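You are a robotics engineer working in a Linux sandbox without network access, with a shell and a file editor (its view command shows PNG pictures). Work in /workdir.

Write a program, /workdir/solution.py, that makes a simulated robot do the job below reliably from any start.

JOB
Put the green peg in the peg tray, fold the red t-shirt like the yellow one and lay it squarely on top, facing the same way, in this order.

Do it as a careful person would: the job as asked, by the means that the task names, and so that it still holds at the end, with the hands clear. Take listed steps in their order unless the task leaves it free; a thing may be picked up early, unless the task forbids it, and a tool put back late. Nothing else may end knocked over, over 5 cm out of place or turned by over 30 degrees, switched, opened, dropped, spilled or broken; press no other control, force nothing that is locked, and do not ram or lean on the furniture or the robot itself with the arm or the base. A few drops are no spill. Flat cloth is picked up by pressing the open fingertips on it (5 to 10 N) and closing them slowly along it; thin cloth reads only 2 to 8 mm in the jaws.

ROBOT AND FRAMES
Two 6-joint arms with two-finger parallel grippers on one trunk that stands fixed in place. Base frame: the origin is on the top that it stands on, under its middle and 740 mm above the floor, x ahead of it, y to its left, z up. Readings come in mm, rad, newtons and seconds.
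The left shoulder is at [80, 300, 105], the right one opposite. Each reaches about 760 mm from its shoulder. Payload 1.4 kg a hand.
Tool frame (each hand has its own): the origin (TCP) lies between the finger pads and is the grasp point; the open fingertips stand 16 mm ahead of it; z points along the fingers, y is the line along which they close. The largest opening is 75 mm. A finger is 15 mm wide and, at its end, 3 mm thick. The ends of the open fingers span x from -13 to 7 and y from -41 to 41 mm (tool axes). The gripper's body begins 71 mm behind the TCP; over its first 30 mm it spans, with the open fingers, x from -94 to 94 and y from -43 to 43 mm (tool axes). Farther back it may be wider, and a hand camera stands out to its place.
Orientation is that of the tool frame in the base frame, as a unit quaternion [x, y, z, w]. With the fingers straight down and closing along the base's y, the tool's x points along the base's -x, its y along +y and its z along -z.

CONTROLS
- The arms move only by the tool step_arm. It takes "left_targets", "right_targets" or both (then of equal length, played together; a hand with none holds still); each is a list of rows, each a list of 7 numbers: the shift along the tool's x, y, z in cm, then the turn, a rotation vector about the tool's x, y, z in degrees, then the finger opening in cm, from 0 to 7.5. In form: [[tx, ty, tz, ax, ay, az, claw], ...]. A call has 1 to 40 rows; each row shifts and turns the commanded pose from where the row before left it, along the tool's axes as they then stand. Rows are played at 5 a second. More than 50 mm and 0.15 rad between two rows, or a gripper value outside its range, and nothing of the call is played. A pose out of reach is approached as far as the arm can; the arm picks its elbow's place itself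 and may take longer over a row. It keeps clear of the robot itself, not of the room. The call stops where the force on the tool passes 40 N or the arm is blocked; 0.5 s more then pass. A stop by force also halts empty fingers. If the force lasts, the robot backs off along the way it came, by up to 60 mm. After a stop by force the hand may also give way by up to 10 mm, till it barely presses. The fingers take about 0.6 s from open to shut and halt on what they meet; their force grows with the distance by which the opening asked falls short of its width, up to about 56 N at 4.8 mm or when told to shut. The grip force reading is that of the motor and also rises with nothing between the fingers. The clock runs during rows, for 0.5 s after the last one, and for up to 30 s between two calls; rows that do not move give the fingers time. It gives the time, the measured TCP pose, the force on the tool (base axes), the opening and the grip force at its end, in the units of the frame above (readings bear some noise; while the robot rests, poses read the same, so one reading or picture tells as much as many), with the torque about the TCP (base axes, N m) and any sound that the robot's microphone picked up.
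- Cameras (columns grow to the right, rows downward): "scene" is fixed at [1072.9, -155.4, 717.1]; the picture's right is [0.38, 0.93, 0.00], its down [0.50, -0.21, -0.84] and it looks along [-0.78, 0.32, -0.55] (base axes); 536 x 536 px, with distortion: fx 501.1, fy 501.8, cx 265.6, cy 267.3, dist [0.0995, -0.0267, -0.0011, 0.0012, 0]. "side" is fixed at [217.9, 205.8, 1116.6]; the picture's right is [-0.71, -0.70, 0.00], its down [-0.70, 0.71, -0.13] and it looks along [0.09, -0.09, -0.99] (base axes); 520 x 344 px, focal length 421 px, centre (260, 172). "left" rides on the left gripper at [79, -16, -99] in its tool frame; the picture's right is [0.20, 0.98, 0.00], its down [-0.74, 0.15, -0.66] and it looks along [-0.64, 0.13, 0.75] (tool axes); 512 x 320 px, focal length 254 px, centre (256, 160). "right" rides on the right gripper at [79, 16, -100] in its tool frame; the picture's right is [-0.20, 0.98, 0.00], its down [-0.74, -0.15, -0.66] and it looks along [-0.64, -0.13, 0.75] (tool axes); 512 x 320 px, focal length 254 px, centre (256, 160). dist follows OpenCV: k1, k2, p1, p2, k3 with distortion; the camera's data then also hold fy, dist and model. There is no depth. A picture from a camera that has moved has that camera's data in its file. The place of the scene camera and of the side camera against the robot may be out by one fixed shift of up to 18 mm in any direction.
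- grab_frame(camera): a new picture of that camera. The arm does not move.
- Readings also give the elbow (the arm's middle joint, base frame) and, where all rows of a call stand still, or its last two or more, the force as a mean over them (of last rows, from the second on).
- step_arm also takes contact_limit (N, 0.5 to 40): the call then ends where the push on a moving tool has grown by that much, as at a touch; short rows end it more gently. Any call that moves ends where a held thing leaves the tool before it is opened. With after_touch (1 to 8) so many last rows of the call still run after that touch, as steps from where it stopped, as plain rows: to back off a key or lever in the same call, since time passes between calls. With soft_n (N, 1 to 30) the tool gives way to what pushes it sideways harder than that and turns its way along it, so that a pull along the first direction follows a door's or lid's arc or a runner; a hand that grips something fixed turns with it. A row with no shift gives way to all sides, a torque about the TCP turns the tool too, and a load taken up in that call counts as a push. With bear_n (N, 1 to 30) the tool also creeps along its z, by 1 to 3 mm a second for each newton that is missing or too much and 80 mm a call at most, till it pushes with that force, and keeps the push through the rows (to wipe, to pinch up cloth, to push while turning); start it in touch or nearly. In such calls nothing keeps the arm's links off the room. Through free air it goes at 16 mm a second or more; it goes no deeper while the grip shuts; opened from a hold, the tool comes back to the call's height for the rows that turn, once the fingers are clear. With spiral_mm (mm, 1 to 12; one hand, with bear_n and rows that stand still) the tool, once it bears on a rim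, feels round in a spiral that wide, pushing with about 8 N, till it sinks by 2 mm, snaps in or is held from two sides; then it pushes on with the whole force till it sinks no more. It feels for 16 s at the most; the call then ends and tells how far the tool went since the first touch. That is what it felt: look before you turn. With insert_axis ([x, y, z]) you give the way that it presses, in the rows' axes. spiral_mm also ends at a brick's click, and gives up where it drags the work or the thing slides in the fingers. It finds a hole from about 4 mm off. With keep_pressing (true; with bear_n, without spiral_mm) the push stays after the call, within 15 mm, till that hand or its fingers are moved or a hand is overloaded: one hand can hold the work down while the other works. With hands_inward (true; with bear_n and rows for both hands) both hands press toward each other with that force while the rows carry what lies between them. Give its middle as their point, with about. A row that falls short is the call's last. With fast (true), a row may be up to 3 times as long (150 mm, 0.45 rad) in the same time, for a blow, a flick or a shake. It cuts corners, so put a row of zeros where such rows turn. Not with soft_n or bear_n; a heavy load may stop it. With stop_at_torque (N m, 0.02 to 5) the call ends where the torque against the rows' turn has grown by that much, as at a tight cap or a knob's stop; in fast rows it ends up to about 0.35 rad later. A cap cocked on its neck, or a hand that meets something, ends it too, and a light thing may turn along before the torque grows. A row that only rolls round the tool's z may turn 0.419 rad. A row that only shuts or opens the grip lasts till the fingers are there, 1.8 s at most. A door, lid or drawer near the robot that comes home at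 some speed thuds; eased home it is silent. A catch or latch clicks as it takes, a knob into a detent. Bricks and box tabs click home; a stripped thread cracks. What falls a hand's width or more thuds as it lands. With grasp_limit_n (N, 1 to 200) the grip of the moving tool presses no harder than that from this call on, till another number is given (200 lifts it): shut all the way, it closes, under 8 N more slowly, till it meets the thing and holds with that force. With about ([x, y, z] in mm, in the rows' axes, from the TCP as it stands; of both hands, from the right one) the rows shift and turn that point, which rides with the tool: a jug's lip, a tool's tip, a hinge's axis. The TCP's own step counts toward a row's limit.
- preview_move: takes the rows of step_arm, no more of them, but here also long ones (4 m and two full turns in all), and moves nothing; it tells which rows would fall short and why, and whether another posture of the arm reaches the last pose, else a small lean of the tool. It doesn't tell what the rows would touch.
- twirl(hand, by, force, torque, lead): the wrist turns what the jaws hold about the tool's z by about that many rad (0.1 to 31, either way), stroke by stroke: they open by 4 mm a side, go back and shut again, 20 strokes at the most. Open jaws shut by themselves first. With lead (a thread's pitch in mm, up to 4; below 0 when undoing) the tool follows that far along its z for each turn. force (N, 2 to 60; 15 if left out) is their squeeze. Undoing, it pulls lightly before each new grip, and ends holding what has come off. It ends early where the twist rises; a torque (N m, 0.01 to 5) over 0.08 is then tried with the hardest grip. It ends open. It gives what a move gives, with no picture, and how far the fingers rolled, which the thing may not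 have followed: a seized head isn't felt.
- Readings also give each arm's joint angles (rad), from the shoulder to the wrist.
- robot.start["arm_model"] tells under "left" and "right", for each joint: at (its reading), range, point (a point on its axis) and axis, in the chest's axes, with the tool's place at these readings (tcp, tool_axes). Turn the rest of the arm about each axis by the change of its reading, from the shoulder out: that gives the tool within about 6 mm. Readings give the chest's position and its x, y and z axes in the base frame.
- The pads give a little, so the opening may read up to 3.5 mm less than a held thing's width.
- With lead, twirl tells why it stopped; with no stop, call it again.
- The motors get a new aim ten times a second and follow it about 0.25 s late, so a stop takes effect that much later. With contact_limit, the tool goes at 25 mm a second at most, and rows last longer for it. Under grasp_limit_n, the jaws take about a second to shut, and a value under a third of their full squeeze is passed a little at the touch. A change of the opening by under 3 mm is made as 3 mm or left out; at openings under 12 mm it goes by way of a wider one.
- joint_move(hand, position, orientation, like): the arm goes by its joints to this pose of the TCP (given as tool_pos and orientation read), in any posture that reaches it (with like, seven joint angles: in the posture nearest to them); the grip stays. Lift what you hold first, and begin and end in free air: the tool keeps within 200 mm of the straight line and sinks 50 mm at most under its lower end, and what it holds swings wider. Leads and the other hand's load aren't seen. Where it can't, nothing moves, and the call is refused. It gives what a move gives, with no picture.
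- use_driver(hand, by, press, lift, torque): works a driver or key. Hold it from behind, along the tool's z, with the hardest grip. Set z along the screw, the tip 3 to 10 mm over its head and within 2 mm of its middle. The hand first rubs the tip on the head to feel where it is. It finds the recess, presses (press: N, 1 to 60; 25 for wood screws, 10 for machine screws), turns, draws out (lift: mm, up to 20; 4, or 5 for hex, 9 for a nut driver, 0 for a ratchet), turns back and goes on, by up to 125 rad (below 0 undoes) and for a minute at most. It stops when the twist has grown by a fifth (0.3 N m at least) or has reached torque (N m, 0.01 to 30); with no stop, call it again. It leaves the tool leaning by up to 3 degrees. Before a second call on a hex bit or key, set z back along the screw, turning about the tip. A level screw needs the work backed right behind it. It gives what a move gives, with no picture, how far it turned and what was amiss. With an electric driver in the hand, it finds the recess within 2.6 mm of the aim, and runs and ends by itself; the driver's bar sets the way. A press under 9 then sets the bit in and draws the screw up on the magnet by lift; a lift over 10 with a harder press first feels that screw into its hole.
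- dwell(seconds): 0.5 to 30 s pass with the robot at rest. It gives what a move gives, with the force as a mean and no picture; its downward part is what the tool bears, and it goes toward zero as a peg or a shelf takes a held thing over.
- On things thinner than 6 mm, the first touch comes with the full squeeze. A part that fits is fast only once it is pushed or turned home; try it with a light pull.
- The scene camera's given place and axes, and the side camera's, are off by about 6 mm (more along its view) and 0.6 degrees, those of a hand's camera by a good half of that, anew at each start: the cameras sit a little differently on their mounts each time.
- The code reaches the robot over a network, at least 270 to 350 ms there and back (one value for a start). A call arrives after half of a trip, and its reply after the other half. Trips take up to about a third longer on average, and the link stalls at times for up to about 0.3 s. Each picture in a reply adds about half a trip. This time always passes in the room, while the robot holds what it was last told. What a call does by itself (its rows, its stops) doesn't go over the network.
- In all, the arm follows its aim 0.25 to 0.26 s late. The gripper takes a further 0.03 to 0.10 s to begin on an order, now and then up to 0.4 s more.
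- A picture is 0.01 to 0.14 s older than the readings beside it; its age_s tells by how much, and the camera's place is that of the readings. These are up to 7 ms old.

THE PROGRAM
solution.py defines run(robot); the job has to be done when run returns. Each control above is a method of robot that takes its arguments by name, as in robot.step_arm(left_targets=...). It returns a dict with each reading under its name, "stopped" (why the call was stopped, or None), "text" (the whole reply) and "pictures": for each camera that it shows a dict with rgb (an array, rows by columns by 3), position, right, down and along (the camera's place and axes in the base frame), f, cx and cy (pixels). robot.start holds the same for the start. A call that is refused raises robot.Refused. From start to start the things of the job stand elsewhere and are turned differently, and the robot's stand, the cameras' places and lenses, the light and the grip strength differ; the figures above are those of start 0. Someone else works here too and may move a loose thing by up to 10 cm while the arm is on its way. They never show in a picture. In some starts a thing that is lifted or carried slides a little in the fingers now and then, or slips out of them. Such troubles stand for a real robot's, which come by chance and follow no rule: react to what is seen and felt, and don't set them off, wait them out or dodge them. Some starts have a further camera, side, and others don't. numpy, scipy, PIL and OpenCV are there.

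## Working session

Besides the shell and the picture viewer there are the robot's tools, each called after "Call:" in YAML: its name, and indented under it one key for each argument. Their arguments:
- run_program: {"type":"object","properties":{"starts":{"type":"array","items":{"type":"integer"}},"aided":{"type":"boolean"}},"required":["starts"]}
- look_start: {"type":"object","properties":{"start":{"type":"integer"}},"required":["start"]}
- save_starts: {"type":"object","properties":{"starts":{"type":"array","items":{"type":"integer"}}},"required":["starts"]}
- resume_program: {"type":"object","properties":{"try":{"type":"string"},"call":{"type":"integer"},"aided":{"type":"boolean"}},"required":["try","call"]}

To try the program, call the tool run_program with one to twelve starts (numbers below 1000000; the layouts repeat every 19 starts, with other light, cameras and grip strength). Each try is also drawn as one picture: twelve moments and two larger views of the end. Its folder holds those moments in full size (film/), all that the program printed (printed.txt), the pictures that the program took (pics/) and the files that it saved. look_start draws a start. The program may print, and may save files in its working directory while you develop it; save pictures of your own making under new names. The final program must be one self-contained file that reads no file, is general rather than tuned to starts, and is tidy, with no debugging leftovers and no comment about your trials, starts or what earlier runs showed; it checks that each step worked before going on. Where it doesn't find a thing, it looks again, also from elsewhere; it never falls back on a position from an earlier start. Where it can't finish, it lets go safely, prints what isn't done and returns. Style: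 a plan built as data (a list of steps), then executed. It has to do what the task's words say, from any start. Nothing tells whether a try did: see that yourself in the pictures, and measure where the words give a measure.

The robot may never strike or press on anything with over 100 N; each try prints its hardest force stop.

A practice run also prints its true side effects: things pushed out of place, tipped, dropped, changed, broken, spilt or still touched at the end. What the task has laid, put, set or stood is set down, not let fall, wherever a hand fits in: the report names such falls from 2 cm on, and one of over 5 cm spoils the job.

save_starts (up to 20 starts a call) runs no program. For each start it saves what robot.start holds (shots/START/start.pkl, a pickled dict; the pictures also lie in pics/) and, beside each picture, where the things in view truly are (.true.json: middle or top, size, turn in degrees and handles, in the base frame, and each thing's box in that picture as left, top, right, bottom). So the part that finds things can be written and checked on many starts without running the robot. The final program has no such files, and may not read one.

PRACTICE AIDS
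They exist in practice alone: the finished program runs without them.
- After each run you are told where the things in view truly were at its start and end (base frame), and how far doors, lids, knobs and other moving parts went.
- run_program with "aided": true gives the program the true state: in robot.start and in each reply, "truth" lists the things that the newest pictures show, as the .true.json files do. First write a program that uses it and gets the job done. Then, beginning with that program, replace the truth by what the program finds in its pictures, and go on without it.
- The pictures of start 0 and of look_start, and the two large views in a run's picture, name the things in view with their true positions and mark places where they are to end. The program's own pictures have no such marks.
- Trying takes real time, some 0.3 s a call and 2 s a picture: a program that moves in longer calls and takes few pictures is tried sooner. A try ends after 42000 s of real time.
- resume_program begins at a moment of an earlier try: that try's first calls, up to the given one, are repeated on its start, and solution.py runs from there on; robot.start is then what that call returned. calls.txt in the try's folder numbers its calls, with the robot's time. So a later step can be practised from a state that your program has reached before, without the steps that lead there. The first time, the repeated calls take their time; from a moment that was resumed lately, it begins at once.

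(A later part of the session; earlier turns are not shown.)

```bash
cd /workdir && cat src/3_see.py
```

```text
# ------------------------------------------------------------------------------------ vision

CELL, GRID_CORNER, GRID_SHAPE = 2.0, at(-230, -500), (390, 620)

# Colours as (least hue, greatest hue, least saturation), measured against the bare table.
HUES = {"red": (-35, 25, 0.27), "brown": (22, 62, 0.17), "yellow": (58, 100, 0.21), "green": (100, 178, 0.13),
        "blue": (190, 280, 0.17)}
TRAY_COLOURS = ("brown", "blue", "green")
COLLAR, NECKLINE = 57.0, 40.0

# A rectangular thing: the middle of its top, the bearing of its length, and (length, width).
Box = namedtuple("Box", "centre angle size")


def cell_of(point):
    return np.round((point - GRID_CORNER)[..., :2] / CELL).astype(int)


def place_of(cells):
    return GRID_CORNER + CELL * np.asarray(cells, float) @ np.eye(2, 3)


GRID = place_of(np.dstack(np.indices(GRID_SHAPE)[::-1]))


def window(field, point, half):
    """The part of a map that lies within half cells of point; zero beyond the map."""
    column, row = cell_of(point)
    return cv2.warpAffine(field, np.float32([[1, 0, half - column], [0, 1, half - row]]), (2 * half + 1,) * 2)


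class View:
    """A picture, with what is needed to lay it out as a map of the table."""

    def __init__(self, camera, picture, arms, white=np.array([0.06, 0.16, 5.0]), shift=0.0):
        self.picture = picture
        self.position = TO_TABLE @ picture["position"] + shift
        self.axes = TO_TABLE @ np.column_stack([picture[name] for name in ("right", "down", "along")])
        if camera in HANDS:
            (read_tip, read_axes), (tip, axes) = arms.read_pose(camera), arms.pose(camera)
            self.position, self.axes = tip + axes @ read_axes.T @ (self.position - read_tip), axes @ read_axes.T @ self.axes
        logs = np.log(cv2.GaussianBlur(np.float32(picture["rgb"]), (0, 0), 0.7) + 4)
        self.tones = np.dstack([logs[..., 0] - logs[..., 1], logs[..., 1] - logs[..., 2], logs.mean(2)])
        self.clear = self.unhidden(camera, arms)
        self.white = self.table_tone(white)

    def pixels(self, points):
        x, y, depth = np.moveaxis((points - self.position) @ self.axes, -1, 0)
        x, y = x / np.maximum(depth, 1), y / np.maximum(depth, 1)
        if "dist" in self.picture:
            k1, k2, p1, p2, k3 = self.picture["dist"]
            square = np.minimum(x * x + y * y, 1.5)
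            gain = 1 + square * (k1 + square * (k2 + square * k3))
            x, y = (x * gain + 2 * p1 * x * y + p2 * (square + 2 * x * x),
                    y * gain + 2 * p2 * x * y + p1 * (square + 2 * y * y))
        focal = self.picture["f"]
        pixels = np.stack([self.picture["cx"] + focal * x, self.picture["cy"] + self.picture.get("fy", focal) * y], -1)
        return np.where(depth[..., None] > 1, np.clip(pixels - 0.5, -5000, 5000), -5000).astype(np.float32)

    def rays(self, pixels):
        """The lines of sight through pixels, the lens's distortion aside."""
        rays = (pixels - (self.picture["cx"], self.picture["cy"])) / self.picture["f"] @ self.axes[:, :2].T + self.axes[:, 2]
        return rays / np.linalg.norm(rays, axis=-1, keepdims=True)

    def unhidden(self, camera, arms):
        """Which pixels the robot itself does not cover."""
        clear = np.ones(self.tones.shape[:2], np.uint8)
        balls = [(height * POLE, 45 if height < 40 else 16) for height in range(20, 900, 20)]
        for hand, joints in arms.posture().items():
            tip, axes = arms.pose(hand)
            if hand == camera:
                gap = arms.opening(hand) / 2
                solids = [[(x, side * y, z) for z, xs, ys in ((3, (-13, 13), (gap - 3, gap + 7)),
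                                                              (-40, (-20, 22), (gap - 3, gap + 22)),
                                                              (-75, (-20, 22), (gap - 3, gap + 27)))
                           for x in xs for y in ys] for side in (-1, 1)]
                solids.append([(x, y, z) for x in (-60, 14) for y in (-52, 52) for z in (-70, -95)])
                for solid in solids:
                    cv2.fillConvexPoly(clear, cv2.convexHull(np.int32(self.pixels(tip + solid @ axes.T))), 0)
            else:
                balls += list(zip(chain(hand, joints)[2][0], RADII))
                balls += [(tip + axes @ at(0, side * arms.opening(hand) / 2, -20), 20) for side in (-1, 1)]
            balls += [(FOOT[hand] + height * UP, 55) for height in (30, 100, 170)]
        rays = self.rays(np.dstack(np.indices(clear.shape)[::-1, 1::3, 1::3]))
        centres, radii = (np.array(column) for column in zip(*balls))
        tangents = np.sqrt(np.maximum(1, ((centres - self.position) ** 2).sum(1) - (radii + 12) ** 2))
        free = np.uint8((rays @ (centres - self.position).T < tangents).all(2))
        return clear * cv2.resize(free, clear.shape[::-1], interpolation=cv2.INTER_NEAREST)

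    def twist(self):
        """The small turn of the camera that sets the room's straight edges square to the table; zero if few show."""
        gray = cv2.resize(cv2.cvtColor(self.picture["rgb"], cv2.COLOR_RGB2GRAY), None, None, 2, 2, cv2.INTER_CUBIC)
        lines = cv2.createLineSegmentDetector().detect(cv2.createCLAHE(4, (6, 4)).apply(cv2.GaussianBlur(gray, (0, 0), 1.5)))[0]
        ends = np.reshape([] if lines is None else lines, (-1, 2, 2)) / 2 + 0.25
        columns, rows = np.int32(ends.mean(1) - 0.5).T
        spans = np.linalg.norm(ends[:, 0] - ends[:, 1], axis=1) * self.clear[rows, columns]
        rays, spans, twist = self.rays(ends[spans > 22]), spans[spans > 22], np.zeros(3)
        planes = np.cross(rays[:, 0], rays[:, 1])
        planes /= np.linalg.norm(planes, axis=1, keepdims=True)
        for slack in np.geomspace(0.12, 0.015, 25):
            normals = planes @ Rotation.from_rotvec(twist).as_matrix().T
            runs = np.eye(3)[np.abs(normals[:, :2]).argmin(1)]
            errors, slopes = (normals * runs).sum(1), np.cross(normals, runs)
            weighted = slopes.T * (spans / 50) ** 1.5 / (1 + (errors / slack) ** 2) ** 2
            twist -= np.linalg.solve(weighted @ slopes + 0.01 * np.eye(3), weighted @ errors + 0.01 * twist)
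        return twist * ((np.abs(errors) < 0.015).sum() > 10 + 0.5 * len(errors))

    def sample(self, height):
        """The tones on the level plane at height, and where they are known."""
        pixels = self.pixels(GRID + height * UP)
        return cv2.remap(self.tones, pixels, None, cv2.INTER_LINEAR), cv2.remap(self.clear, pixels, None, cv2.INTER_NEAREST)

    def table_tone(self, usual):
        """The tone of the bare table, or the usual one where too little of it shows."""
        tones, known = self.sample(0)
        pale = tones[(known > 0) & (np.abs(tones[..., 0]) < 0.25) & (np.abs(tones[..., 1] - 0.12) < 0.32)
                     & (np.abs(GRID[..., 1] + 80) < 250)]
        return np.median(pale[pale[:, 2] >= np.median(pale[:, 2])], 0) if len(pale) > 400 else usual

    def map(self, colours, height):
        """Evidence for the colours on the plane at height: 1 where seen, -1 where not, 0 where unknown."""
        tones, known = self.sample(height)
        a, b, _ = np.moveaxis(tones - self.white, -1, 0)
        hue, saturation = (np.degrees(np.arctan2(b, a)) + 60) % 360 - 60, np.hypot(a, b)
        strength = np.max([saturation / least * ((hue > low) & (hue < high))
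                           for low, high, least in map(HUES.get, colours)], 0)
        return np.float32(np.clip(4 * (strength - 1), -1, 1) * known)

    def collar(self, near, up, reach):
        """How far aside from a point the middle of the collar's round seams lies, and how clearly they show (0 to 1)."""
        angles, steps, depths = np.linspace(-1.3, 1.3, 60), np.arange(-reach, reach + 1, CELL), np.arange(-14, 15, CELL)
        arc = np.outer(-np.cos(angles), up) + np.outer(np.sin(angles), left_of(up))
        centres = (near + depths[:, None, None] * up + steps[:, None] * left_of(up)).reshape(-1, 3)
        distance = length(near - self.position)
        light = cv2.GaussianBlur(self.tones[..., 2], (0, 0), 0.7 * self.picture["f"] / distance)
        red = np.float32(self.clear * (self.tones[..., 0] - self.white[0] > HUES["red"][2]))

        def ring(image, radius):
            values = cv2.remap(image, self.pixels(centres[:, None] + radius * arc), None, cv2.INTER_LINEAR)
            return ndimage.uniform_filter1d(values, 5, axis=1)

        def seam(radius):
            flanks = np.array([[ring(light, radius + give + side) - ring(light, radius + give) for give in (-2, 0, 2)]
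                               for side in (-5, 5)])
            darker = (flanks.min(0) - 0.3 * np.ptp(flanks, axis=0)).max(0)
            return (np.clip(darker / 0.05, -0.3, 1) * ring(red, radius + 6)).mean(1)

        scores = 0.6 * seam(COLLAR) + 0.4 * seam(NECKLINE) if distance < 500 else seam(COLLAR)
        scores = ndimage.gaussian_filter(scores.reshape(len(depths), -1), 0.7).ravel()
        best = (scores - 0.1 * ((centres - near) ** 2).sum(1) / reach ** 2).argmax()
        return left_of(up) * ((centres[best] - near) @ left_of(up)), float(scores[best])

    def front_edge(self):
        """How far inward the table's front edge lies: where the bare top ends."""
        tones, known = self.sample(0)
        a, b, light = np.moveaxis(tones - self.white, -1, 0)
        bare = known * np.where((np.hypot(a, b) < 0.1) & (light > -0.45), 1.0, -1.0)
        rise = np.cumsum(bare[:, np.abs(GRID[0, :, 0] - 300) < 450].sum(1))
        sharpness = rise[20:] - 2 * rise[10:-10] + rise[:-20]
        return GRID[10 + sharpness[:GRID_SHAPE[0] // 3].argmax(), 0, 1] + CELL / 2


def agreement(field, pattern):
    """How well pattern agrees with field (-1 to 1), for each shift from the middle of field."""
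    pattern = np.float32(pattern)
    overlap = cv2.matchTemplate(np.abs(field), np.abs(pattern), cv2.TM_CCORR)
    return cv2.matchTemplate(field, pattern, cv2.TM_CCORR) / (overlap + 0.05 * np.abs(pattern).sum() + 1e-6)


def peak(scores, slack):
    """The shift with the best score, and that score; shifts beyond slack count for less."""
    shifts = CELL * (np.dstack(np.indices(scores.shape)[::-1]) - len(scores) // 2)
    best = np.unravel_index((scores - 0.02 * (shifts ** 2).sum(2) / slack ** 2).argmax(), scores.shape)
    return at(*shifts[best]), float(scores[best])


def fit_shape(field, corners, centre, angles, reach, slack=60.0, margin=12.0):
    """Where near centre, and at which of the angles, a polygon best matches a map; and how well."""
    half = int((np.linalg.norm(corners, axis=1).max() + margin) / CELL) + 2
    part, best = window(field, centre, half + int(reach / CELL)), None
    for angle in angles:
        inside = np.zeros((2 * half + 1,) * 2, np.uint8)
        cv2.fillPoly(inside, [np.int32(16 * (corners @ turned(angle)[:2, :2].T / CELL + half))], 1, shift=4)
        within = inside * np.where(ndimage.distance_transform_edt(inside) * CELL <= margin, 1.0, 0.15)
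        around = (inside - 1.0) * (ndimage.distance_transform_edt(1 - inside) * CELL <= margin)
        shift, score = peak((agreement(part, within) + agreement(part, around)) / 2, slack)
        if best is None or score > best[2]:
            best = (place_of(cell_of(centre)) + shift + centre[2] * UP, angle, score)
    return best


def corners_of(size):
    return np.array([[1, 1], [-1, 1], [-1, -1], [1, -1]]) * np.divide(size, 2)


def blobs(field, least_area):
    """The outlines of the patches in a map, largest first; hidden cells count as the nearest known ones."""
    gap, nearest = ndimage.distance_transform_edt(field == 0, return_indices=True)
    mask = np.uint8((field[tuple(nearest)] > 0) & (gap < 25))
    mask = cv2.morphologyEx(cv2.morphologyEx(mask, cv2.MORPH_CLOSE, np.ones((3, 3))), cv2.MORPH_OPEN, np.ones((3, 3)))
    contours = sorted(cv2.findContours(mask, cv2.RETR_EXTERNAL, cv2.CHAIN_APPROX_NONE)[0], key=cv2.contourArea, reverse=True)
    return [evenly(place_of(contour[:, 0])) for contour in contours if cv2.contourArea(contour) * CELL ** 2 >= least_area]


def evenly(outline):
    """The closed outline, smoothed, with one point to a millimetre; it runs clockwise."""
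    outline = ndimage.uniform_filter1d(outline, 3, axis=0, mode="wrap")
    arcs = np.concatenate([[0], np.cumsum(np.linalg.norm(outline - np.roll(outline, -1, 0), axis=1))])
    return np.column_stack([np.interp(np.arange(arcs[-1]), arcs[:-1], column, period=arcs[-1]) for column in outline.T])


def stretch(outline, point, start, end):
    """The part of an outline from start to end millimetres on from point, which count clockwise."""
    nearest = np.linalg.norm(outline - point, axis=1).argmin()
    return outline[(nearest + np.arange(start, end, np.sign(end - start))) % len(outline)]


def line_through(points):
    """A point on the line that most of the points lie on, and its direction from the first to the last."""
    dx, dy, x, y = cv2.fitLine(np.float32(points[:, :2]), cv2.DIST_L1, 0, 0.01, 0.01).ravel()
    return at(x, y), at(dx, dy) * np.sign(at(dx, dy) @ (points[-1] - points[0]) or 1)


def crossing(outline, point, direction):
    """Where the line from point in a direction last leaves an outline."""
    aside = np.abs((outline - point) @ left_of(direction))
    return point + direction * ((outline[aside < aside.min() + 3] - point) @ direction).max()


def box_round(outline, height=0.0):
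    centre, size, degrees = cv2.minAreaRect(np.float32(outline[:, :2]))
    angle = math.radians(degrees) + (math.pi / 2 if size[1] > size[0] else 0)
    return Box(at(*centre, height), wrapped(angle, math.pi), (max(size), min(size)))


def farthest(outline, direction):
    """The end of an outline in a direction."""
    extent = outline @ unit(direction)
    ends = outline[extent > extent.max() - 3]
    return ends[np.linalg.norm(ends - outline[extent.argmax()], axis=1) < 25].mean(0)


def inward_at(outline, point, radius=45):
    """The direction from a point on an outline into the shape."""
    near = stretch(outline, point, -radius, radius)
    return unit(6 * left_of(unit(near[0] - near[-1])) + near.mean(0) - point)
```

```bash
cd /workdir && cat src/4_work.py
```

```text
# ------------------------------------------------------------------------- looking and taking

HOVER, PRESS = 42.0, 5.0
LOOKOUTS = (-0.6, -1.4, -2.0)

# Where the fingers go down: their middle, the line along which they close, their opening, the step to a fuller hold,
# the least thickness that counts as one, how far the hand moves while they close, so that one finger can stay where
# it is, the way they should point, and the tool axes found for it.
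Pinch = namedtuple("Pinch", "point closing opening deeper least sweep pointing axes",
                   defaults=(0, np.zeros(3), 1.8, np.zeros(3), -UP, None))

# A place for each hand, with the turn since the pinch and the way the fingers point.  With a hinge, the hand may
# only swing about that line of the cloth.
Station = namedtuple("Station", "places turn pointing hinge", defaults=(0.0, -UP, None))


def attitude(closing, pointing):
    tilt = np.cross(-UP, unit(pointing))
    upright = np.column_stack([left_of(closing), closing, -UP])
    return Rotation.from_rotvec(unit(tilt) * math.asin(min(1.0, length(tilt)))).as_matrix() @ upright


def goal_at(station, hand, pinch, miss):
    turn = turned(station.turn)
    wishes = list(zip(np.eye(3), attitude(turn @ pinch.closing, station.pointing).T, (1, 1, 1.5)))
    if station.hinge is not None:
        wishes.append((station.hinge @ pinch.axes, turn @ station.hinge, 3))
    return Goal(station.places[hand] + miss, wishes)


class Bench:
    """The robot at its table: looks at it, and takes hold of things where the hand cameras see them.

    The overview is the picture of a fixed camera.  A hand's miss is what has to be added to a place in the overview
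    for that hand to get there.
    """

    def __init__(self, robot):
        self.robot, self.arms = robot, Arms(robot)
        self.whites = {camera: View(camera, picture, self.arms).white
                       for camera, picture in robot.start["pictures"].items()}
        self.fixed = [camera for camera in ("side", "scene") if camera in self.whites]
        self.offset, self.views, self.edge = np.zeros(3), [], None
        self.misses = {hand: np.zeros(3) for hand in HANDS}
        self.pinches, self.deeper, self.posture, self.pending, self.taken = {}, {}, {}, [], None

    def grab(self, camera):
        picture = self.robot.grab_frame(camera=camera)["pictures"][camera]
        view = View(camera, picture, self.arms, self.whites[camera], self.offset * (camera == self.fixed[0]))
        self.whites[camera] = view.white
        return view

    def blindness(self, camera):
        """How much of the table's front part a fixed camera does not see, and a little more for a slanted view."""
        view = self.grab(camera)
        return 0.08 * view.axes[2, 2] - view.sample(0)[1][(np.abs(GRID - at(280, -205)) < (240, 145, 1)).all(2)].mean()

    def get_bearings(self):
        """Tell from the floor's lines how the wrists truly stand, and choose the fixed camera for the overview."""
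        self.arms.travel(OVER_FLOOR, 75)
        for hand in HANDS:
            self.arms.true_up(hand, self.grab(hand).twist())
        self.arms.park()
        self.fixed = sorted(self.fixed, key=self.blindness)

    def look(self, all_round=False):
        """Take a new overview with the arms out of the way; all round, other pictures fill in what it does not show."""
        arms, others = self.arms, []
        if not self.views:
            self.get_bearings()
        arms.park()
        for angle in LOOKOUTS if all_round else ():
            goal = gripping(FOOT["left"] + 270 * toward(angle) + 220 * UP, left_of(toward(angle)))
            arms.travel({"left": arms.solve_afresh("left", goal)}, 0)
            others.append(self.grab("left"))
        arms.park()
        self.views = [self.grab(camera) for camera in self.fixed[:1 + all_round]] + others
        self.edge = self.views[0].front_edge()

    def map(self, colours, height, views=None):
        """The map from the first of the views that sees each cell; without views, of what lies on the table."""
        field = np.zeros(GRID_SHAPE, np.float32)
        for view in views or self.views:
            field = np.where(field == 0, view.map(colours, height), field)
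        return np.where(GRID[..., 1] < self.edge - (35 if views else 0), np.float32(0 if views else -1), field)

    def find_box(self, colours, height, sizes):
        """The patch of these colours whose length and width lie within sizes."""
        for views in [self.views] + [[view] for view in self.views[1:]]:
            field = self.map(colours, height, views) * (GRID[..., 1] > self.edge)
            for outline in blobs(field, 0.5 * sizes[0][0] * sizes[1][0]):
                box = box_round(outline, height)
                if all(low <= side <= high for side, (low, high) in zip(box.size, sizes)):
                    angles = box.angle + np.radians(np.arange(-6, 7, 1.5))
                    return Box(*fit_shape(field, corners_of(box.size), box.centre, angles, 10)[:2], box.size)
        raise Unseen("nothing %s of the right size is in view" % colours[0])

    def find_again(self, view, colours, box, slack=25.0):
        """The box as a hand camera sees it from close by."""
        centre, angle, score = fit_shape(self.map(colours, box.centre[2], [view]), corners_of(box.size), box.centre,
                                         box.angle + np.radians(np.arange(-12, 13, 2)), 50, slack)
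        if score < 0.5:
            raise Setback("the %s thing is not where it was" % colours[0])
        return Box(centre, angle, box.size)

    def cloth(self, height=3.0):
        outlines = blobs(self.map(["red"], height), 8000)
        if not outlines:
            raise Unseen("the red t-shirt is not in view")
        return outlines[0]

    def displacement(self, seen, colour, height, point, known):
        """How far from its place in the overview a hand camera's map shows the colour around point."""
        half, reach, known = 70, 22, CELL * np.round(known * FLAT / CELL)
        spread = cv2.getGaussianKernel(2 * half + 1, 50 / CELL)
        shift, score = peak(agreement(window(self.map([colour], height, self.views[:1]), point, half + reach),
                                      window(seen, point + known, half) * (spread @ spread.T)), 18.0)
        if score < 0.6:
            raise Setback("the %s t-shirt is not where it was" % colour)
        return known - shift

    def miss(self, hand, view, point, height):
        """The hand's miss at a point on the cloth.  A slanted view counts for little along its line of sight."""
        known, ray = self.misses[hand] * FLAT, point - view.position
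        change = self.displacement(self.map(["red"], height, [view]), "red", height, point, known) - known
        doubt = 1 / (1 + (1.3 * ray[2] / length(ray * FLAT)) ** 4)
        return known + change - doubt * (change @ unit(ray * FLAT)) * unit(ray * FLAT)

    def stance(self, pinches, route=(), ways=(1, -1)):
        """The posture for the pinches, and the pinches with the hands the way round that also suits the route."""
        arms, options, best = self.arms, [], None
        for hand, pinch in pinches.items():
            goals = [gripping(pinch.point, way * pinch.closing, pinch.pointing) for way in ways]
            options.append([(hand, goal, arms.solve_afresh(hand, goal)) for goal in goals])
        stations = [station for leg in route for station in leg.postures][1::2]
        for choice in itertools.product(*options):
            goals = {hand: goal for hand, goal, _ in choice}
            posture = arms.through({hand: joints for hand, _, joints in choice}, [goals])[0][0]
            (posture,), cost = arms.through(posture, [goals])
            chosen = {hand: pinch._replace(closing=goals[hand].wishes[0][1], axes=pose_of(hand, posture[hand])[1])
                      for hand, pinch in pinches.items()}
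            cost = 3 * cost + 0.1 * sum(joints[5] ** 2 for joints in posture.values())
            if stations and (best is None or cost < best[0]):
                cost += 2 * arms.through(posture, [{hand: goal_at(one, hand, pinch, 0) for hand, pinch in chosen.items()}
                                                   for one in stations])[1]
            if best is None or cost < best[0]:
                best = cost, posture, chosen
        return best[1:]

    def line_up(self, posture, height, aside=None):
        """Hover over the pinches, or aside from them, and find each hand's miss there.  Returns the hands' views."""
        arms, opening = self.arms, max(pinch.opening for pinch in self.pinches.values())
        arms.travel(arms.shifted(posture, {hand: self.misses[hand] + HOVER * UP + (aside or {}).get(hand, 0)
                                           for hand in posture}), opening)
        views = {hand: self.grab(hand) for hand in posture}
        self.misses.update({hand: self.miss(hand, view, self.pinches[hand].point, height) for hand, view in views.items()})
        return views

    def settle(self, posture, opening):
        """Bring the fingertips to just over the posture, correcting for where the joints come to rest."""
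        arms = self.arms
        for height in (30, 20):
            arms.move([Leg([arms.shifted(posture, height * UP)], opening, 12)], learn=True)
            if all(length((arms.pose(hand)[0] - pose_of(hand, joints)[0]) * FLAT) < 3 for hand, joints in posture.items()):
                break

    def touch(self, posture, opening, force):
        """Set the fingertips down on the posture's places, bearing with force."""
        arms = self.arms
        arms.travel(arms.shifted(posture, 45 * UP), opening)
        arms.move([Leg([arms.shifted(posture, 20 * UP)], None, 13), Leg([posture], None, 7),
                   Leg([pressing(posture, force)], None, 9)])

    def pinch(self, posture):
        """Press the open fingertips on the cloth and close them along it.  A slight hold is undone and taken deeper."""
        arms, opening = self.arms, max(pinch.opening for pinch in self.pinches.values())
        self.deeper = {hand: np.zeros(3) for hand in posture}
        for goes_left in (2, 1, 0):
            spot = arms.shifted(posture, {hand: self.misses[hand] + self.deeper[hand] for hand in posture})
            closed = arms.shifted(spot, {hand: pinch.sweep for hand, pinch in self.pinches.items()})
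            self.settle(spot, opening)
            arms.move([Leg([arms.shifted(spot, 8 * UP)], opening, 14), Leg([spot], opening, 9),
                       Leg([pressing(spot, PRESS)], opening, 16), Leg([pressing(arms.shifted(closed, -5 * UP), PRESS)], 0, rows=4)])
            slight = [hand for hand, pinch in self.pinches.items() if arms.opening(hand) < pinch.least]
            if not slight or not goes_left:
                break
            arms.move([Leg([pressing(spot, PRESS)], opening, rows=4), Leg([arms.shifted(spot, 18 * UP)], opening, 16)])
            self.deeper.update({hand: self.deeper[hand] + self.pinches[hand].deeper for hand in slight})
        if min(map(arms.opening, self.pinches)) < HOLDING:
            raise Setback("the fingers caught no cloth")
        self.posture, self.taken = closed, arms.shifted(closed, 15 * UP)
        self.pending = [Leg([arms.shifted(closed, 10 * UP)], 0)]

    def take(self, pinches, route, height=3.0):
        """Pinch the cloth so that it can be led along the route."""
        posture, self.pinches = self.stance(pinches, route)
        self.line_up(posture, height)
        self.pinch(posture)

    def lead(self, route):
        """Take the hands along the route's stations."""
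        legs, self.pending = self.pending, []
        for leg in route:
            stations = [{hand: goal_at(station, hand, pinch, self.misses[hand] + turned(station.turn) @ self.deeper[hand])
                         for hand, pinch in self.pinches.items()} for station in leg.postures]
            legs.append(leg._replace(postures=self.arms.through(self.posture, stations)[0]))
            self.posture = legs[-1].postures[-1]
        self.arms.move(legs, most=WATCHED_ROWS)
        if route[-1].opening == 0 and min(map(self.arms.opening, self.pinches)) < HOLDING:
            raise Setback("the cloth slipped from the fingers")

    def release(self, last, opening, brush=np.zeros(3)):
        """Open the fingers at the last station, moving along brush, draw them back lengthwise and lift them away."""
        middle, self.taken = sum(last.places.values()) / len(last.places), None
        fingers = {hand: pose_of(hand, joints)[1][:, 2] for hand, joints in self.posture.items()}

        def moved(shift, back=0, apart=0):
            return last._replace(places={hand: place + shift - back * fingers[hand]
                                         + unit(place - middle) * max(0, apart - length(place - middle))
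                                         for hand, place in last.places.items()})

        try:
            self.lead([Leg([moved(0.4 * brush + UP)], opening, rows=2), Leg([moved(brush + 12 * UP)], opening, 25),
                       Leg([moved(brush + 14 * UP, 45), moved(brush + 55 * UP, 55, 120)], opening)])
        except Setback:
            self.let_go()

    def let_go(self):
        """Open the hands and lift them clear.  What they hold up in the air is first set down where it was taken."""
        arms, taken, self.taken = self.arms, self.taken, None
        tips = [arms.pose(hand)[0] for hand in taken or () if arms.opening(hand) > HOLDING]
        if any(tip[2] > 50 or tip[1] < self.edge + 30 for tip in tips):
            with contextlib.suppress(Setback):
                arms.travel(taken, None)
        posture = arms.at_work()
        if posture:
            arms.move([Leg([arms.shifted(posture, 2 * UP)], 40, rows=3), Leg([arms.raised(posture)], 40, 30)],
                      learn=True, grasp_limit_n=200)
```

```bash
cd /workdir && cat src/5_job.py src/run.py
```

```text
# ----------------------------------------------------------------------------------- the job

PEG_LENGTH, PEG_TOP, TRAY_TOP, PILE_TOP, PACKET_TOP = 100.0, 16.0, 30.0, 42.0, 64.0
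PILE_SIZE, HALF_LENGTH, SIDE_FOLD, SIDE_SPAN = (216.0, 176.0), 219.0, 90.0, 133.0
FOLDED = np.array([[-108, -88], [92, -88], [108, -48], [100, 0], [108, 48], [92, 88], [-108, 88]], float)

# How the spread t-shirt lies: its outline, the direction from hem to collar, the nearer neck point, and its length.
Lie = namedtuple("Lie", "outline up neck length")

# How the halved t-shirt lies: a point on its fold, the directions toward the collar and along the fold, away from
# the table's edge, and the middle of the collar.
Half = namedtuple("Half", "fold up side neck")


def pair(middle, angle, span):
    return {"left": middle + toward(angle) * span / 2, "right": middle - toward(angle) * span / 2}


def stages(start, end):
    return np.linspace(start, end, math.ceil(length(end - start) / 42) + 1)


def lifting(pinches, top, turn):
    """Stations from the pinches up to the places top, rising first."""
    stations = []
    for part, rise in ((0.0, 0.2), (0.1, 0.45), (0.3, 0.75), (0.6, 0.97)):
        start = {hand: pinch.point for hand, pinch in pinches.items()}
        lines = [places["left"] - places["right"] for places in (start, top)]
        middle = sum((1 - part) * start[hand] + part * top[hand] for hand in HANDS) / 2
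        span = length(lines[0] * FLAT) + (length(lines[1] * FLAT) - length(lines[0] * FLAT)) * part
        places = pair(middle * FLAT, bearing(lines[0]) + turn * (part + rise) / 2, span)
        stations.append(Station({hand: places[hand] + rise * top[hand][2] * UP for hand in HANDS}, turn * (part + rise) / 2))
    return stations


class Job(Bench):
    """The steps of the job, each with the check that tells from the overview whether it is done."""

    def __init__(self, robot):
        super().__init__(robot)
        self.tray = self.pile = self.home = self.middle = None
        self.spreads, self.pile_moved, self.laid = 0, False, False

    # The peg

    def peg_in_tray(self):
        self.tray = self.find_box(TRAY_COLOURS, TRAY_TOP, ((125, 185), (65, 115)))
        self.find_pile()
        green = (GRID[self.map(["green"], PEG_TOP) > 0] - self.tray.centre) @ turned(self.tray.angle)
        return (np.abs(green[:, :2]) < np.divide(self.tray.size, 2)).all(1).sum() * CELL ** 2 > 500

    def take_peg(self):
        """Take the peg by its middle.  Returns the hand's miss there."""
        arms = self.arms
        peg = self.find_box(["green"], PEG_TOP - 4, ((75, 135), (8, 34)))
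        posture, pinches = self.stance({"left": Pinch(peg.centre * FLAT + 4 * UP, left_of(toward(peg.angle)))})
        arms.travel(arms.shifted(posture, 62 * UP + 14 * left_of(pinches["left"].closing)), 70)
        seen = peg._replace(size=(PEG_LENGTH, 18))
        for glance in range(3):
            last, seen = seen, self.find_again(self.grab("left"), ["green"], seen)
            if glance and length(seen.centre - last.centre) < 9:
                break
            closing = left_of(toward(seen.angle))
            closing *= np.sign(closing @ pinches["left"].closing)
            posture = arms.through(posture, [{"left": gripping(seen.centre * FLAT + 4 * UP, closing)}])[0][0]
            self.settle(posture, 52)
        arms.move([Leg([arms.shifted(posture, 6 * UP)], 52, 14), Leg([posture], 52, 8), Leg([posture], 0)], grasp_limit_n=25)
        if not 11 < arms.opening("left") < 22:
            raise Setback("the peg is not between the fingers")
        self.taken = posture
        return np.clip((seen.centre - peg.centre) * FLAT, -25, 25)

    def put_peg(self):
        arms, miss = self.arms, self.take_peg()
        tray = self.tray._replace(centre=self.tray.centre + miss / 2)
        posture, pinches = self.stance({"left": Pinch(tray.centre * FLAT + 10 * UP, left_of(toward(tray.angle)))})
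        closing = pinches["left"].closing
        arms.travel(arms.shifted(posture, 95 * UP + 25 * left_of(closing) - 60 * closing), 0)
        if arms.opening("left") < 11:
            raise Setback("the peg slipped from the fingers")
        view = self.grab("left")
        tray = self.find_again(view, TRAY_COLOURS[:2], tray)
        closing = left_of(toward(tray.angle)) * np.sign(left_of(toward(tray.angle)) @ closing)
        other = GRID[(view.map(["blue"], 18) > 0) & (np.linalg.norm(GRID - tray.centre * FLAT, axis=2) < 70)]
        aside = -13 * np.sign((other.mean(0) - tray.centre) @ closing) if len(other) > 30 else 0
        tip = arms.pose("left")[0]
        ahead = (GRID[view.map(["green"], tip[2] + 10) > 0] - tip) @ left_of(closing)
        slid = np.clip(np.percentile(ahead, 99.5) - PEG_LENGTH / 2, -30, 30) if len(ahead) > 20 else 0
        place = tray.centre * FLAT + aside * closing - slid * left_of(closing) + 10 * UP
        posture = arms.through(posture, [{"left": gripping(place, closing)}])[0][0]
        arms.move([Leg([arms.shifted(posture, 60 * UP)], 0, 25)])
        self.settle(arms.shifted(posture, 8 * UP), 0)
        arms.move([Leg([arms.shifted(posture, 6 * UP)], 0, 14), Leg([posture], 0, 8), Leg([posture], 27),
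                   Leg([arms.shifted(posture, 50 * UP)], 27, 20)], grasp_limit_n=200)
        self.offset, self.taken = self.offset + np.clip(0.6 * miss + 0.4 * (tray.centre - self.tray.centre), -25, 25), None

    # The pile

    def find_folded(self, colour, height):
        """The folded t-shirt of that colour, with its angle toward the collar, or None."""
        field = self.map([colour], height)
        field[GRID[..., 1] > -20] = np.minimum(field[GRID[..., 1] > -20], 0)
        outlines = blobs(field, 6000)
        if not outlines or (field > 0).sum() * CELL ** 2 < 12000:
            return None
        centre, angle = outlines[0].mean(0), math.pi / 2
        for step, reach in ((4, 70), (1, 8)):
            centre, angle, _ = fit_shape(field, FOLDED, centre, angle + np.radians(step * np.arange(-7, 8)), reach, 200)
        return Box(centre * FLAT + height * UP, angle, PILE_SIZE)

    def find_pile(self):
        seen = self.laid and self.find_folded("red", PACKET_TOP) or self.find_folded("yellow", PILE_TOP - 3)
        if not seen:
            raise Unseen("the pile is not in view")
        if not self.laid or length((seen.centre - self.pile.centre) * FLAT) > 35:
            self.pile = seen
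        self.arms.boxes = [box for box in (self.tray, self.pile) if box]
        if not self.pile_moved:
            self.home = self.pile

    def room(self):
        """How far along the table is free up to the pile."""
        return (self.pile.centre + corners_of(self.pile.size) @ turned(self.pile.angle)[:, :2].T)[:, 0].min() - 5

    def draw_pile(self, goal, angle):
        """Slide the pile to goal under the closed left fingertips, and turn it to angle on the way.

        The pile swings into line behind the fingertips.  It goes in short stages, as its t-shirts grip each other
        anew at each pause.
        """
        arms, way, self.pile_moved = self.arms, unit((goal - self.pile.centre) * FLAT), True
        top, turn = PILE_TOP * UP - 11 * INWARD, np.clip(angle - self.pile.angle, -0.25, 0.25)
        places = stages(self.pile.centre * FLAT + top + 42 * turned(-turn) @ way, goal * FLAT + top + 69 * way)
        posture, spots = self.stance({"left": Pinch(places[0], left_of(unit((places.mean(0) - FOOT["left"]) * FLAT)))})
        postures = arms.through(posture, [{"left": gripping(place, turned(part) @ spots["left"].closing)}
                                          for place, part in zip(places, np.linspace(0, turn, len(places)))])[0]
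        self.touch(posture, 0, 14)
        arms.move([Leg([pressing(one, 14)], 0, 14, rows) for one in postures[1:] for rows in (1, 3)], most=2 * WATCHED_ROWS)
        arms.move([Leg([arms.shifted(arms.posture(["left"]), 25 * UP)], 0, 14), Leg([arms.raised(postures[-1], 130)], 0)])

    def push_pile(self):
        """Push the pile home by the middle of its lowest t-shirt, with the open left fingertips brushing the table.

        The camera's side of the hand leads, as only that side is steep enough to pass under the t-shirts above.
        """
        arms, pile, miss = self.arms, self.pile, self.misses["left"] * FLAT
        way = toward(np.clip(bearing(self.home.centre - pile.centre), -0.25, 0.25))
        closing, pointing, arms.boxes = -left_of(way), 0.22 * way - UP, arms.boxes[:-1]
        start = pile.centre * FLAT + 94 * left_of(toward(pile.angle)) - 42 * way + miss
        posture = {"left": arms.solve_afresh("left", gripping(start, closing, pointing))}
        self.touch(posture, 72, 4)
        level = aim = arms.pose("left")[0][2] + 1
        for index, middle in enumerate(stages(start + 102 * way, self.home.centre * FLAT + miss)):
            facing = left_of(pose_of("left", posture["left"])[1][:, 1])
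            posture = arms.through(posture, [{"left": gripping(middle - 102 * facing + aim * UP, closing, pointing)}])[0][0]
            arms.move([Leg([posture], 72, 14)])
            aim = np.clip(aim - np.clip(0.9 * (arms.pose("left")[0][2] - level), -2, 8) * (index > 0), level - 16, level + 2)
        posture = arms.shifted(arms.posture(["left"]), 4 * UP - 30 * way)
        arms.move([Leg([posture], 72, 14), Leg([arms.raised(posture, 130)], 72)])

    def has_room(self):
        self.find_pile()
        return self.room() > 470

    def make_room(self):
        self.draw_pile(self.pile.centre + (530 - self.room()) * ALONG, self.pile.angle)

    def near_place(self):
        """Where both hands reach the pile, next to the t-shirt."""
        return at(np.clip(np.percentile(self.cloth()[:, 0], 97) + 112, 395, 430), self.edge + 160)

    def pile_is_near(self):
        self.find_pile()
        return (np.abs(self.pile.centre - self.near_place())[:2] < (24, 30)).all()

    def fetch_pile(self):
        self.draw_pile(self.near_place(), math.radians(88))

    def pile_is_home(self):
        self.find_pile()
        if length((self.home.centre - self.pile.centre) * FLAT) > 42:
            return False
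        lowest = np.abs((GRID[self.map(["blue"], PILE_TOP / 2) > 0] - self.pile.centre) @ turned(self.pile.angle))
        if ((lowest[:, 0] < 100) & (lowest[:, 1] > 130) & (lowest[:, 1] < 450)).sum() * CELL ** 2 > 3000:
            raise Stuck("its lowest t-shirt sticks out")
        return True

    def return_pile(self):
        if not self.laid:
            self.draw_pile(self.home.centre, self.home.angle)
        elif (self.home.centre - self.pile.centre) @ ALONG > 30:
            self.push_pile()
        else:
            raise Stuck("it stands to one side of its place")

    # The t-shirt

    def heap_is_open(self):
        return cv2.contourArea(np.float32(self.cloth()[:, :2])) > 68000

    def open_heap(self):
        """Lift the heap by its far ends, let it hang past the table's edge and draw it back over that edge."""
        outline, edge = self.cloth(14), self.edge
        gaps = np.linalg.norm(outline[::2, None] - outline[::2], axis=2)
        ends = sorted(outline[::2][list(np.unravel_index(gaps.argmax(), gaps.shape))], key=lambda end: end @ at(1, 1))
        ends = [farthest(outline, end - other) for end, other in (ends, ends[::-1])]
        line = unit(ends[1] - ends[0])
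        pinches = {"right": Pinch(ends[0] + 15 * line + UP, line, 55, 10 * line),
                   "left": Pinch(ends[1] - 19 * line + UP, left_of(line), 55, -10 * line)}
        span, middle, last = gaps.max() + 22, np.clip(self.room() - 280, 200, 230), min(edge + 305, -50)
        way = [(edge - 75, 315, 0), (edge - 75, 185, 0), (edge - 20, 75, 0), (edge + 80, 38, 0), (edge + 180, 36, 0.04),
               (last - 37, 30, 0.14), (last, 10, 0.2)]
        stations = [Station(pair(at(middle, inward, up), angle, span - 2 * index), angle - bearing(line))
                    for index, (inward, up, angle) in enumerate(way)]
        route = [Leg(lifting(pinches, stations[0].places, -bearing(line)) + stations, 0)]
        self.take(pinches, route, 14)
        self.lead(route)
        self.release(stations[-1], 50)

    def lie(self):
        outline = self.cloth()
        corner = farthest(outline, at(-1, -0.8))
        seam, along_seam = line_through(stretch(outline, corner, -40, -190))
        hem, along_hem = line_through(stretch(outline, corner, 40, 190))
        up = unit(along_seam - left_of(along_hem))
        neck = farthest(outline[np.abs((outline - seam) @ left_of(up) - 110) < 40], up)
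        return Lie(outline, up, neck, abs((neck - hem) @ left_of(along_hem)))

    def lies_spread(self):
        return self.spreads > 0 and self.lie().length > (372 if self.spreads < 3 else 335)

    def spread(self):
        """Hang the t-shirt from a hem corner and the sleeve on its side, and draw it face up over the table's edge."""
        outline, edge = self.cloth(), self.edge
        sleeve = farthest(outline[outline[:, 0] > outline[:, 0].mean()], at(0.5, 1))
        hem = farthest(outline, at(-1, 0.9)) if self.spreads else farthest(outline[outline[:, 1] < edge + 180], at(1, -0.35))
        line = unit(sleeve - hem)
        if hem[1] < edge + 10:
            hem = hem + line * (edge + 10 - hem[1]) / line[1]
        inside = left_of(line) * np.sign(left_of(line) @ (outline.mean(0) - hem))
        pinches = {"right": Pinch(hem + 20 * inside + 28 * line + 3 * UP, line, 46, 8 * inside, sweep=23 * line),
                   "left": Pinch(sleeve + 20 * inward_at(outline, sleeve) + 2 * UP, left_of(line), 46, 8 * inward_at(outline, sleeve))}
        span = max(length(pinches["right"].point + 23 * line - pinches["left"].point) - 5, 290)
        rise, last, start = 50, min(edge + 305, -45), np.clip(self.room() - 420, 100, 130)
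        way = [(edge - 70, 310, 0, rise), (edge - 70, 180, 0, rise), (edge - 25, 70, 0.45 * rise, 0.8 * rise),
               (edge + 70, 38, 0.85 * rise, 0.45 * rise), (edge + 190, 36, rise, 15), (last - 35, 30, rise, 5), (last, 10, rise, 0)]
        stations = []
        for inward, up, ahead, above in way:
            ahead = min(ahead, 0.5 * (start + span - 245) - 72 - inward)
            along = math.sqrt(span ** 2 - ahead ** 2 - above ** 2)
            stations.append(Station({"right": at(start, inward, up), "left": at(start + along, inward + ahead, up + above)},
                                    math.atan2(ahead, along) - bearing(line)))
        route = [Leg(lifting(pinches, stations[0].places, -bearing(line)) + stations, 0)]
        self.take(pinches, route)
        self.spreads += 1
        self.lead(route)
        self.release(stations[-1], 46)

    def lies_halved(self):
        return self.middle is not None and 190 < np.ptp(np.percentile(self.cloth(8)[:, 0], (2, 98))) < 285

    def fold_in_half(self):
        """Lift the t-shirt by the line across its middle and lay it down with the hem half underneath."""
        if self.middle is not None and not self.lies_spread():
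            raise Stuck("the t-shirt lies neither spread nor halved")
        (outline, up, neck, _), edge = self.lie(), self.edge
        across, middle = left_of(up), neck - HALF_LENGTH * up
        right, left = (crossing(outline, middle, side * across) - 22 * side * across for side in (-1, 1))
        right += across * max(0, edge + 26 - right[1])
        beside = (neck - right) @ across
        left = right + across * min(np.clip(beside - 164 - edge, 185, 265), length(left - right))
        pinches = {"left": Pinch(left + 3 * UP, up, 42, least=2.9),
                   "right": Pinch(right + 3 * UP, up, 42, 8 * across, 2.9)}
        span, start = length(left - right) + 12, (left + right) / 2
        inmost = np.clip(edge + 80 + length(left - right) - beside, -108, -80)
        end = at(max(103, 172 + 0.75 * inmost), inmost - span / 2)
        top = end + 260 * ALONG
        lift = [Station(pair((1 - part) * start + part * top + height * UP, bearing(across) - part * bearing(up), span),
                        -part * bearing(up), hinge=across) for part, height in ((0, 50), (0.05, 120), (0.3, 200), (0.7, 255), (1, 252))]
        way = [(228, 222, 0.24), (185, 190, 0.48), (135, 152, 0.6), (75, 100, 0.6), (28, 45, 0.6), (0, 20, 0.6)]
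        laying = [Station(pair(end + ahead * ALONG + height * UP, math.pi / 2, span), -bearing(up), -UP + lean * ALONG, across)
                  for ahead, height, lean in way]
        self.take(pinches, [Leg(lift + laying, 0)])
        self.middle = end + 100 * ALONG + ((neck - start) @ across + 48) * INWARD
        self.lead([Leg(lift, 0, 40)])
        self.lead([Leg(laying, 0, 32)])
        self.release(laying[-1], 30, -26 * ALONG)

    def misses_at_pile(self, ending):
        """Touch the pile in the attitude of the ending posture, and see from its edges how far each hand misses there."""
        arms, pile, misses = self.arms, self.pile, {}
        middle = sum(pose_of(hand, joints)[0] for hand, joints in ending.items()) / 2
        self.touch(arms.shifted(ending, pile.centre * FLAT - 45 * left_of(toward(pile.angle)) + PILE_TOP * UP - middle), 0, 5)
        for hand in HANDS:
            tip = arms.pose(hand)[0]
            rise = np.clip(tip[2] - PILE_TOP, -25, 25)
            seen = self.map(["yellow"], PILE_TOP + rise - 7, [self.grab(hand)])
            misses[hand] = self.displacement(seen, "yellow", pile.centre[2], tip, np.zeros(3)) + (rise + 3) * UP
        arms.park()
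        return misses

    def lies_on_pile(self):
        if not self.laid:
            return False
        local = (self.cloth(PACKET_TOP) - self.pile.centre) @ turned(self.pile.angle)
        ends = np.percentile(local[:, :2], (4, 96), axis=0) * [[-1], [1]]
        return np.abs(ends - np.divide(self.pile.size, 2)).max() < 25

    def half(self):
        outline = self.cloth(8)
        fold, side = line_through(stretch(outline, crossing(outline, self.middle, -ALONG), -100, 60))
        up = -left_of(side)
        tip = farthest(outline[np.abs((outline - self.middle) @ side + 48) < 28], up - 0.25 * side)
        neck = self.middle + ((tip - self.middle) @ up - 8) * up + 8 * UP
        aside, clarity = self.views[0].collar(neck, up, 36)
        return Half(fold, up, side, neck + aside * (clarity > 0.2))

    def side_pinches(self, half):
        """The two pinches on the line along which the nearer side is folded."""
        fold, up, side, neck = half
        foot = fold + side * ((neck - fold) @ side - SIDE_FOLD) + 22 * up
        foot += side * np.clip(self.edge + 30 - min(foot[1], foot[1] + SIDE_SPAN * up[1]), 0, 14)
        return {"right": Pinch(foot + 4 * UP, side, 50, 8 * up, 3.2, pointing=0.45 * up - UP),
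                "left": Pinch(foot + SIDE_SPAN * up + 4 * UP, -side, 50, -15 * up, 4.3, pointing=-0.3 * up - UP)}

    def way_to_pile(self, half, start):
        """The stations that lift the t-shirt from start, draw its far side onto the pile, and lay its middle back."""
        fold, up, side, neck = half
        heading, taut = self.pile.angle - 0.04, SIDE_SPAN + 8
        collar, across, turn = toward(heading), left_of(toward(heading)), heading - bearing(up)
        centre = self.pile.centre * FLAT + PILE_TOP * UP + collar * (21 + (taut - (neck - fold) @ up) / 2)

        def station(beyond, height, lead=0.0):
            places = pair(centre + beyond * across + height * UP + 21 * lead * collar, heading, taut)
            places["right"] += 8 * lead * (across + UP)
            return Station(places, turn, hinge=up)

        far = np.clip(self.pile.centre[0] - 500, -95, -65)
        inward = [station(*one) for one in ((far, 330), (far / 2, 290), (25, 225, 0.5), (85, 212, 1), (124, 186, 1), (137, 164, 1))]
        outward = [station(*one) for one in ((86, 159, 1), (22, 103, 0.7), (4, 54, 0.3), (-42, 42), (-65, 24))]
        top = sum(inward[0].places.values()) / 2
        lift = [Station(pair((1 - part) * start + part * top * FLAT + back * side + rise * top[2] * UP,
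                             bearing(up) + swing * turn, SIDE_SPAN + 4), swing * turn, hinge=up)
                for part, back, rise, swing in ((0, 5, 0.15, 0), (0, 25, 0.4, 0), (0.1, 60, 0.7, 0.05), (0.4, 50, 0.95, 0.35),
                                                (0.7, 25, 1, 0.7))]
        return lift, inward, outward, across

    def lay_on_pile(self):
        """Lift the halved t-shirt by one side fold, and lay it on the pile with both its sides underneath."""
        if self.laid or not self.lies_halved():
            raise Stuck("the t-shirt lies neither halved on the table nor squarely on the pile")
        half = self.half()
        posture, self.pinches = self.stance(self.side_pinches(half), ways=(1,))
        lift, inward, outward, across = self.way_to_pile(half, sum(pinch.point for pinch in self.pinches.values()) / 2 * FLAT)
        goals = [{hand: goal_at(one, hand, pinch, 0) for hand, pinch in self.pinches.items()} for one in lift + inward + outward]
        there = self.misses_at_pile(self.arms.through(posture, goals)[0][-1])

        view = self.line_up(posture, 6, {"left": 50 * half.side + 18 * half.up + 22 * UP})["left"]
        aside, clarity = view.collar(half.neck + self.misses["left"], half.up, 30)
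        if clarity > 0.25:
            self.misses = {"left": self.misses["left"] + aside, "right": self.misses["right"] + aside / 2}
        self.pinch(posture)
        self.lead([Leg(lift[:3], 0, 40)])
        self.misses = there
        self.lead([Leg(lift[3:] + inward[:1], 0, 40)])
        self.lead([Leg(inward[1:], 0, 30)])
        self.lead([Leg(outward, 0, 28)])
        self.laid = True
        self.release(outward[-1], 32, -26 * across)


# ---------------------------------------------------------------------------------- the plan

# A step: what it achieves, how, how to tell that it is done, and the earlier step without which it is left out.
Step = namedtuple("Step", "words act done needs", defaults=(None,))
TRIES = 5

PLAN = [
    Step("put the green peg in the tray", Job.put_peg, Job.peg_in_tray),
    Step("make room for the red t-shirt", Job.make_room, Job.has_room),
    Step("open the heap", Job.open_heap, Job.heap_is_open, Job.make_room),
    Step("spread the t-shirt face up", Job.spread, Job.lies_spread, Job.open_heap),
    Step("fold it in half", Job.fold_in_half, Job.lies_halved, Job.spread),
    Step("bring the pile within reach of both hands", Job.fetch_pile, Job.pile_is_near, Job.fold_in_half),
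    Step("fold its sides and lay it squarely on the pile", Job.lay_on_pile, Job.lies_on_pile, Job.fetch_pile),
    Step("put the pile back in its place", Job.return_pile, Job.pile_is_home),
]


def work_at(job, step):
    """Work at a step until it is seen to be done.  Returns what stood in its way, or None."""
    trouble, fresh = None, bool(job.views)
    for tries_left in range(TRIES, -1, -1):
        try:
            if trouble:
                job.let_go()
            if trouble or not fresh:
                job.look(isinstance(trouble, Unseen))
            trouble, fresh = None, False
            if step.done(job):
                return None
            if tries_left:
                step.act(job)
        except Stuck as reason:
            return reason
        except (Setback, ValueError, IndexError, cv2.error) as error:
            trouble = error
    return trouble or "it did not come out right"


def execute(job):
    undone = {}
    for step in PLAN:
        trouble = "an earlier step failed" if step.needs in undone else work_at(job, step)
        if trouble:
            undone[step.act] = "Not done: %s (%s)." % (step.words, trouble)
    print("\n".join(undone.values()) or "Done.")


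def run(robot):
    execute(Job(robot))
```

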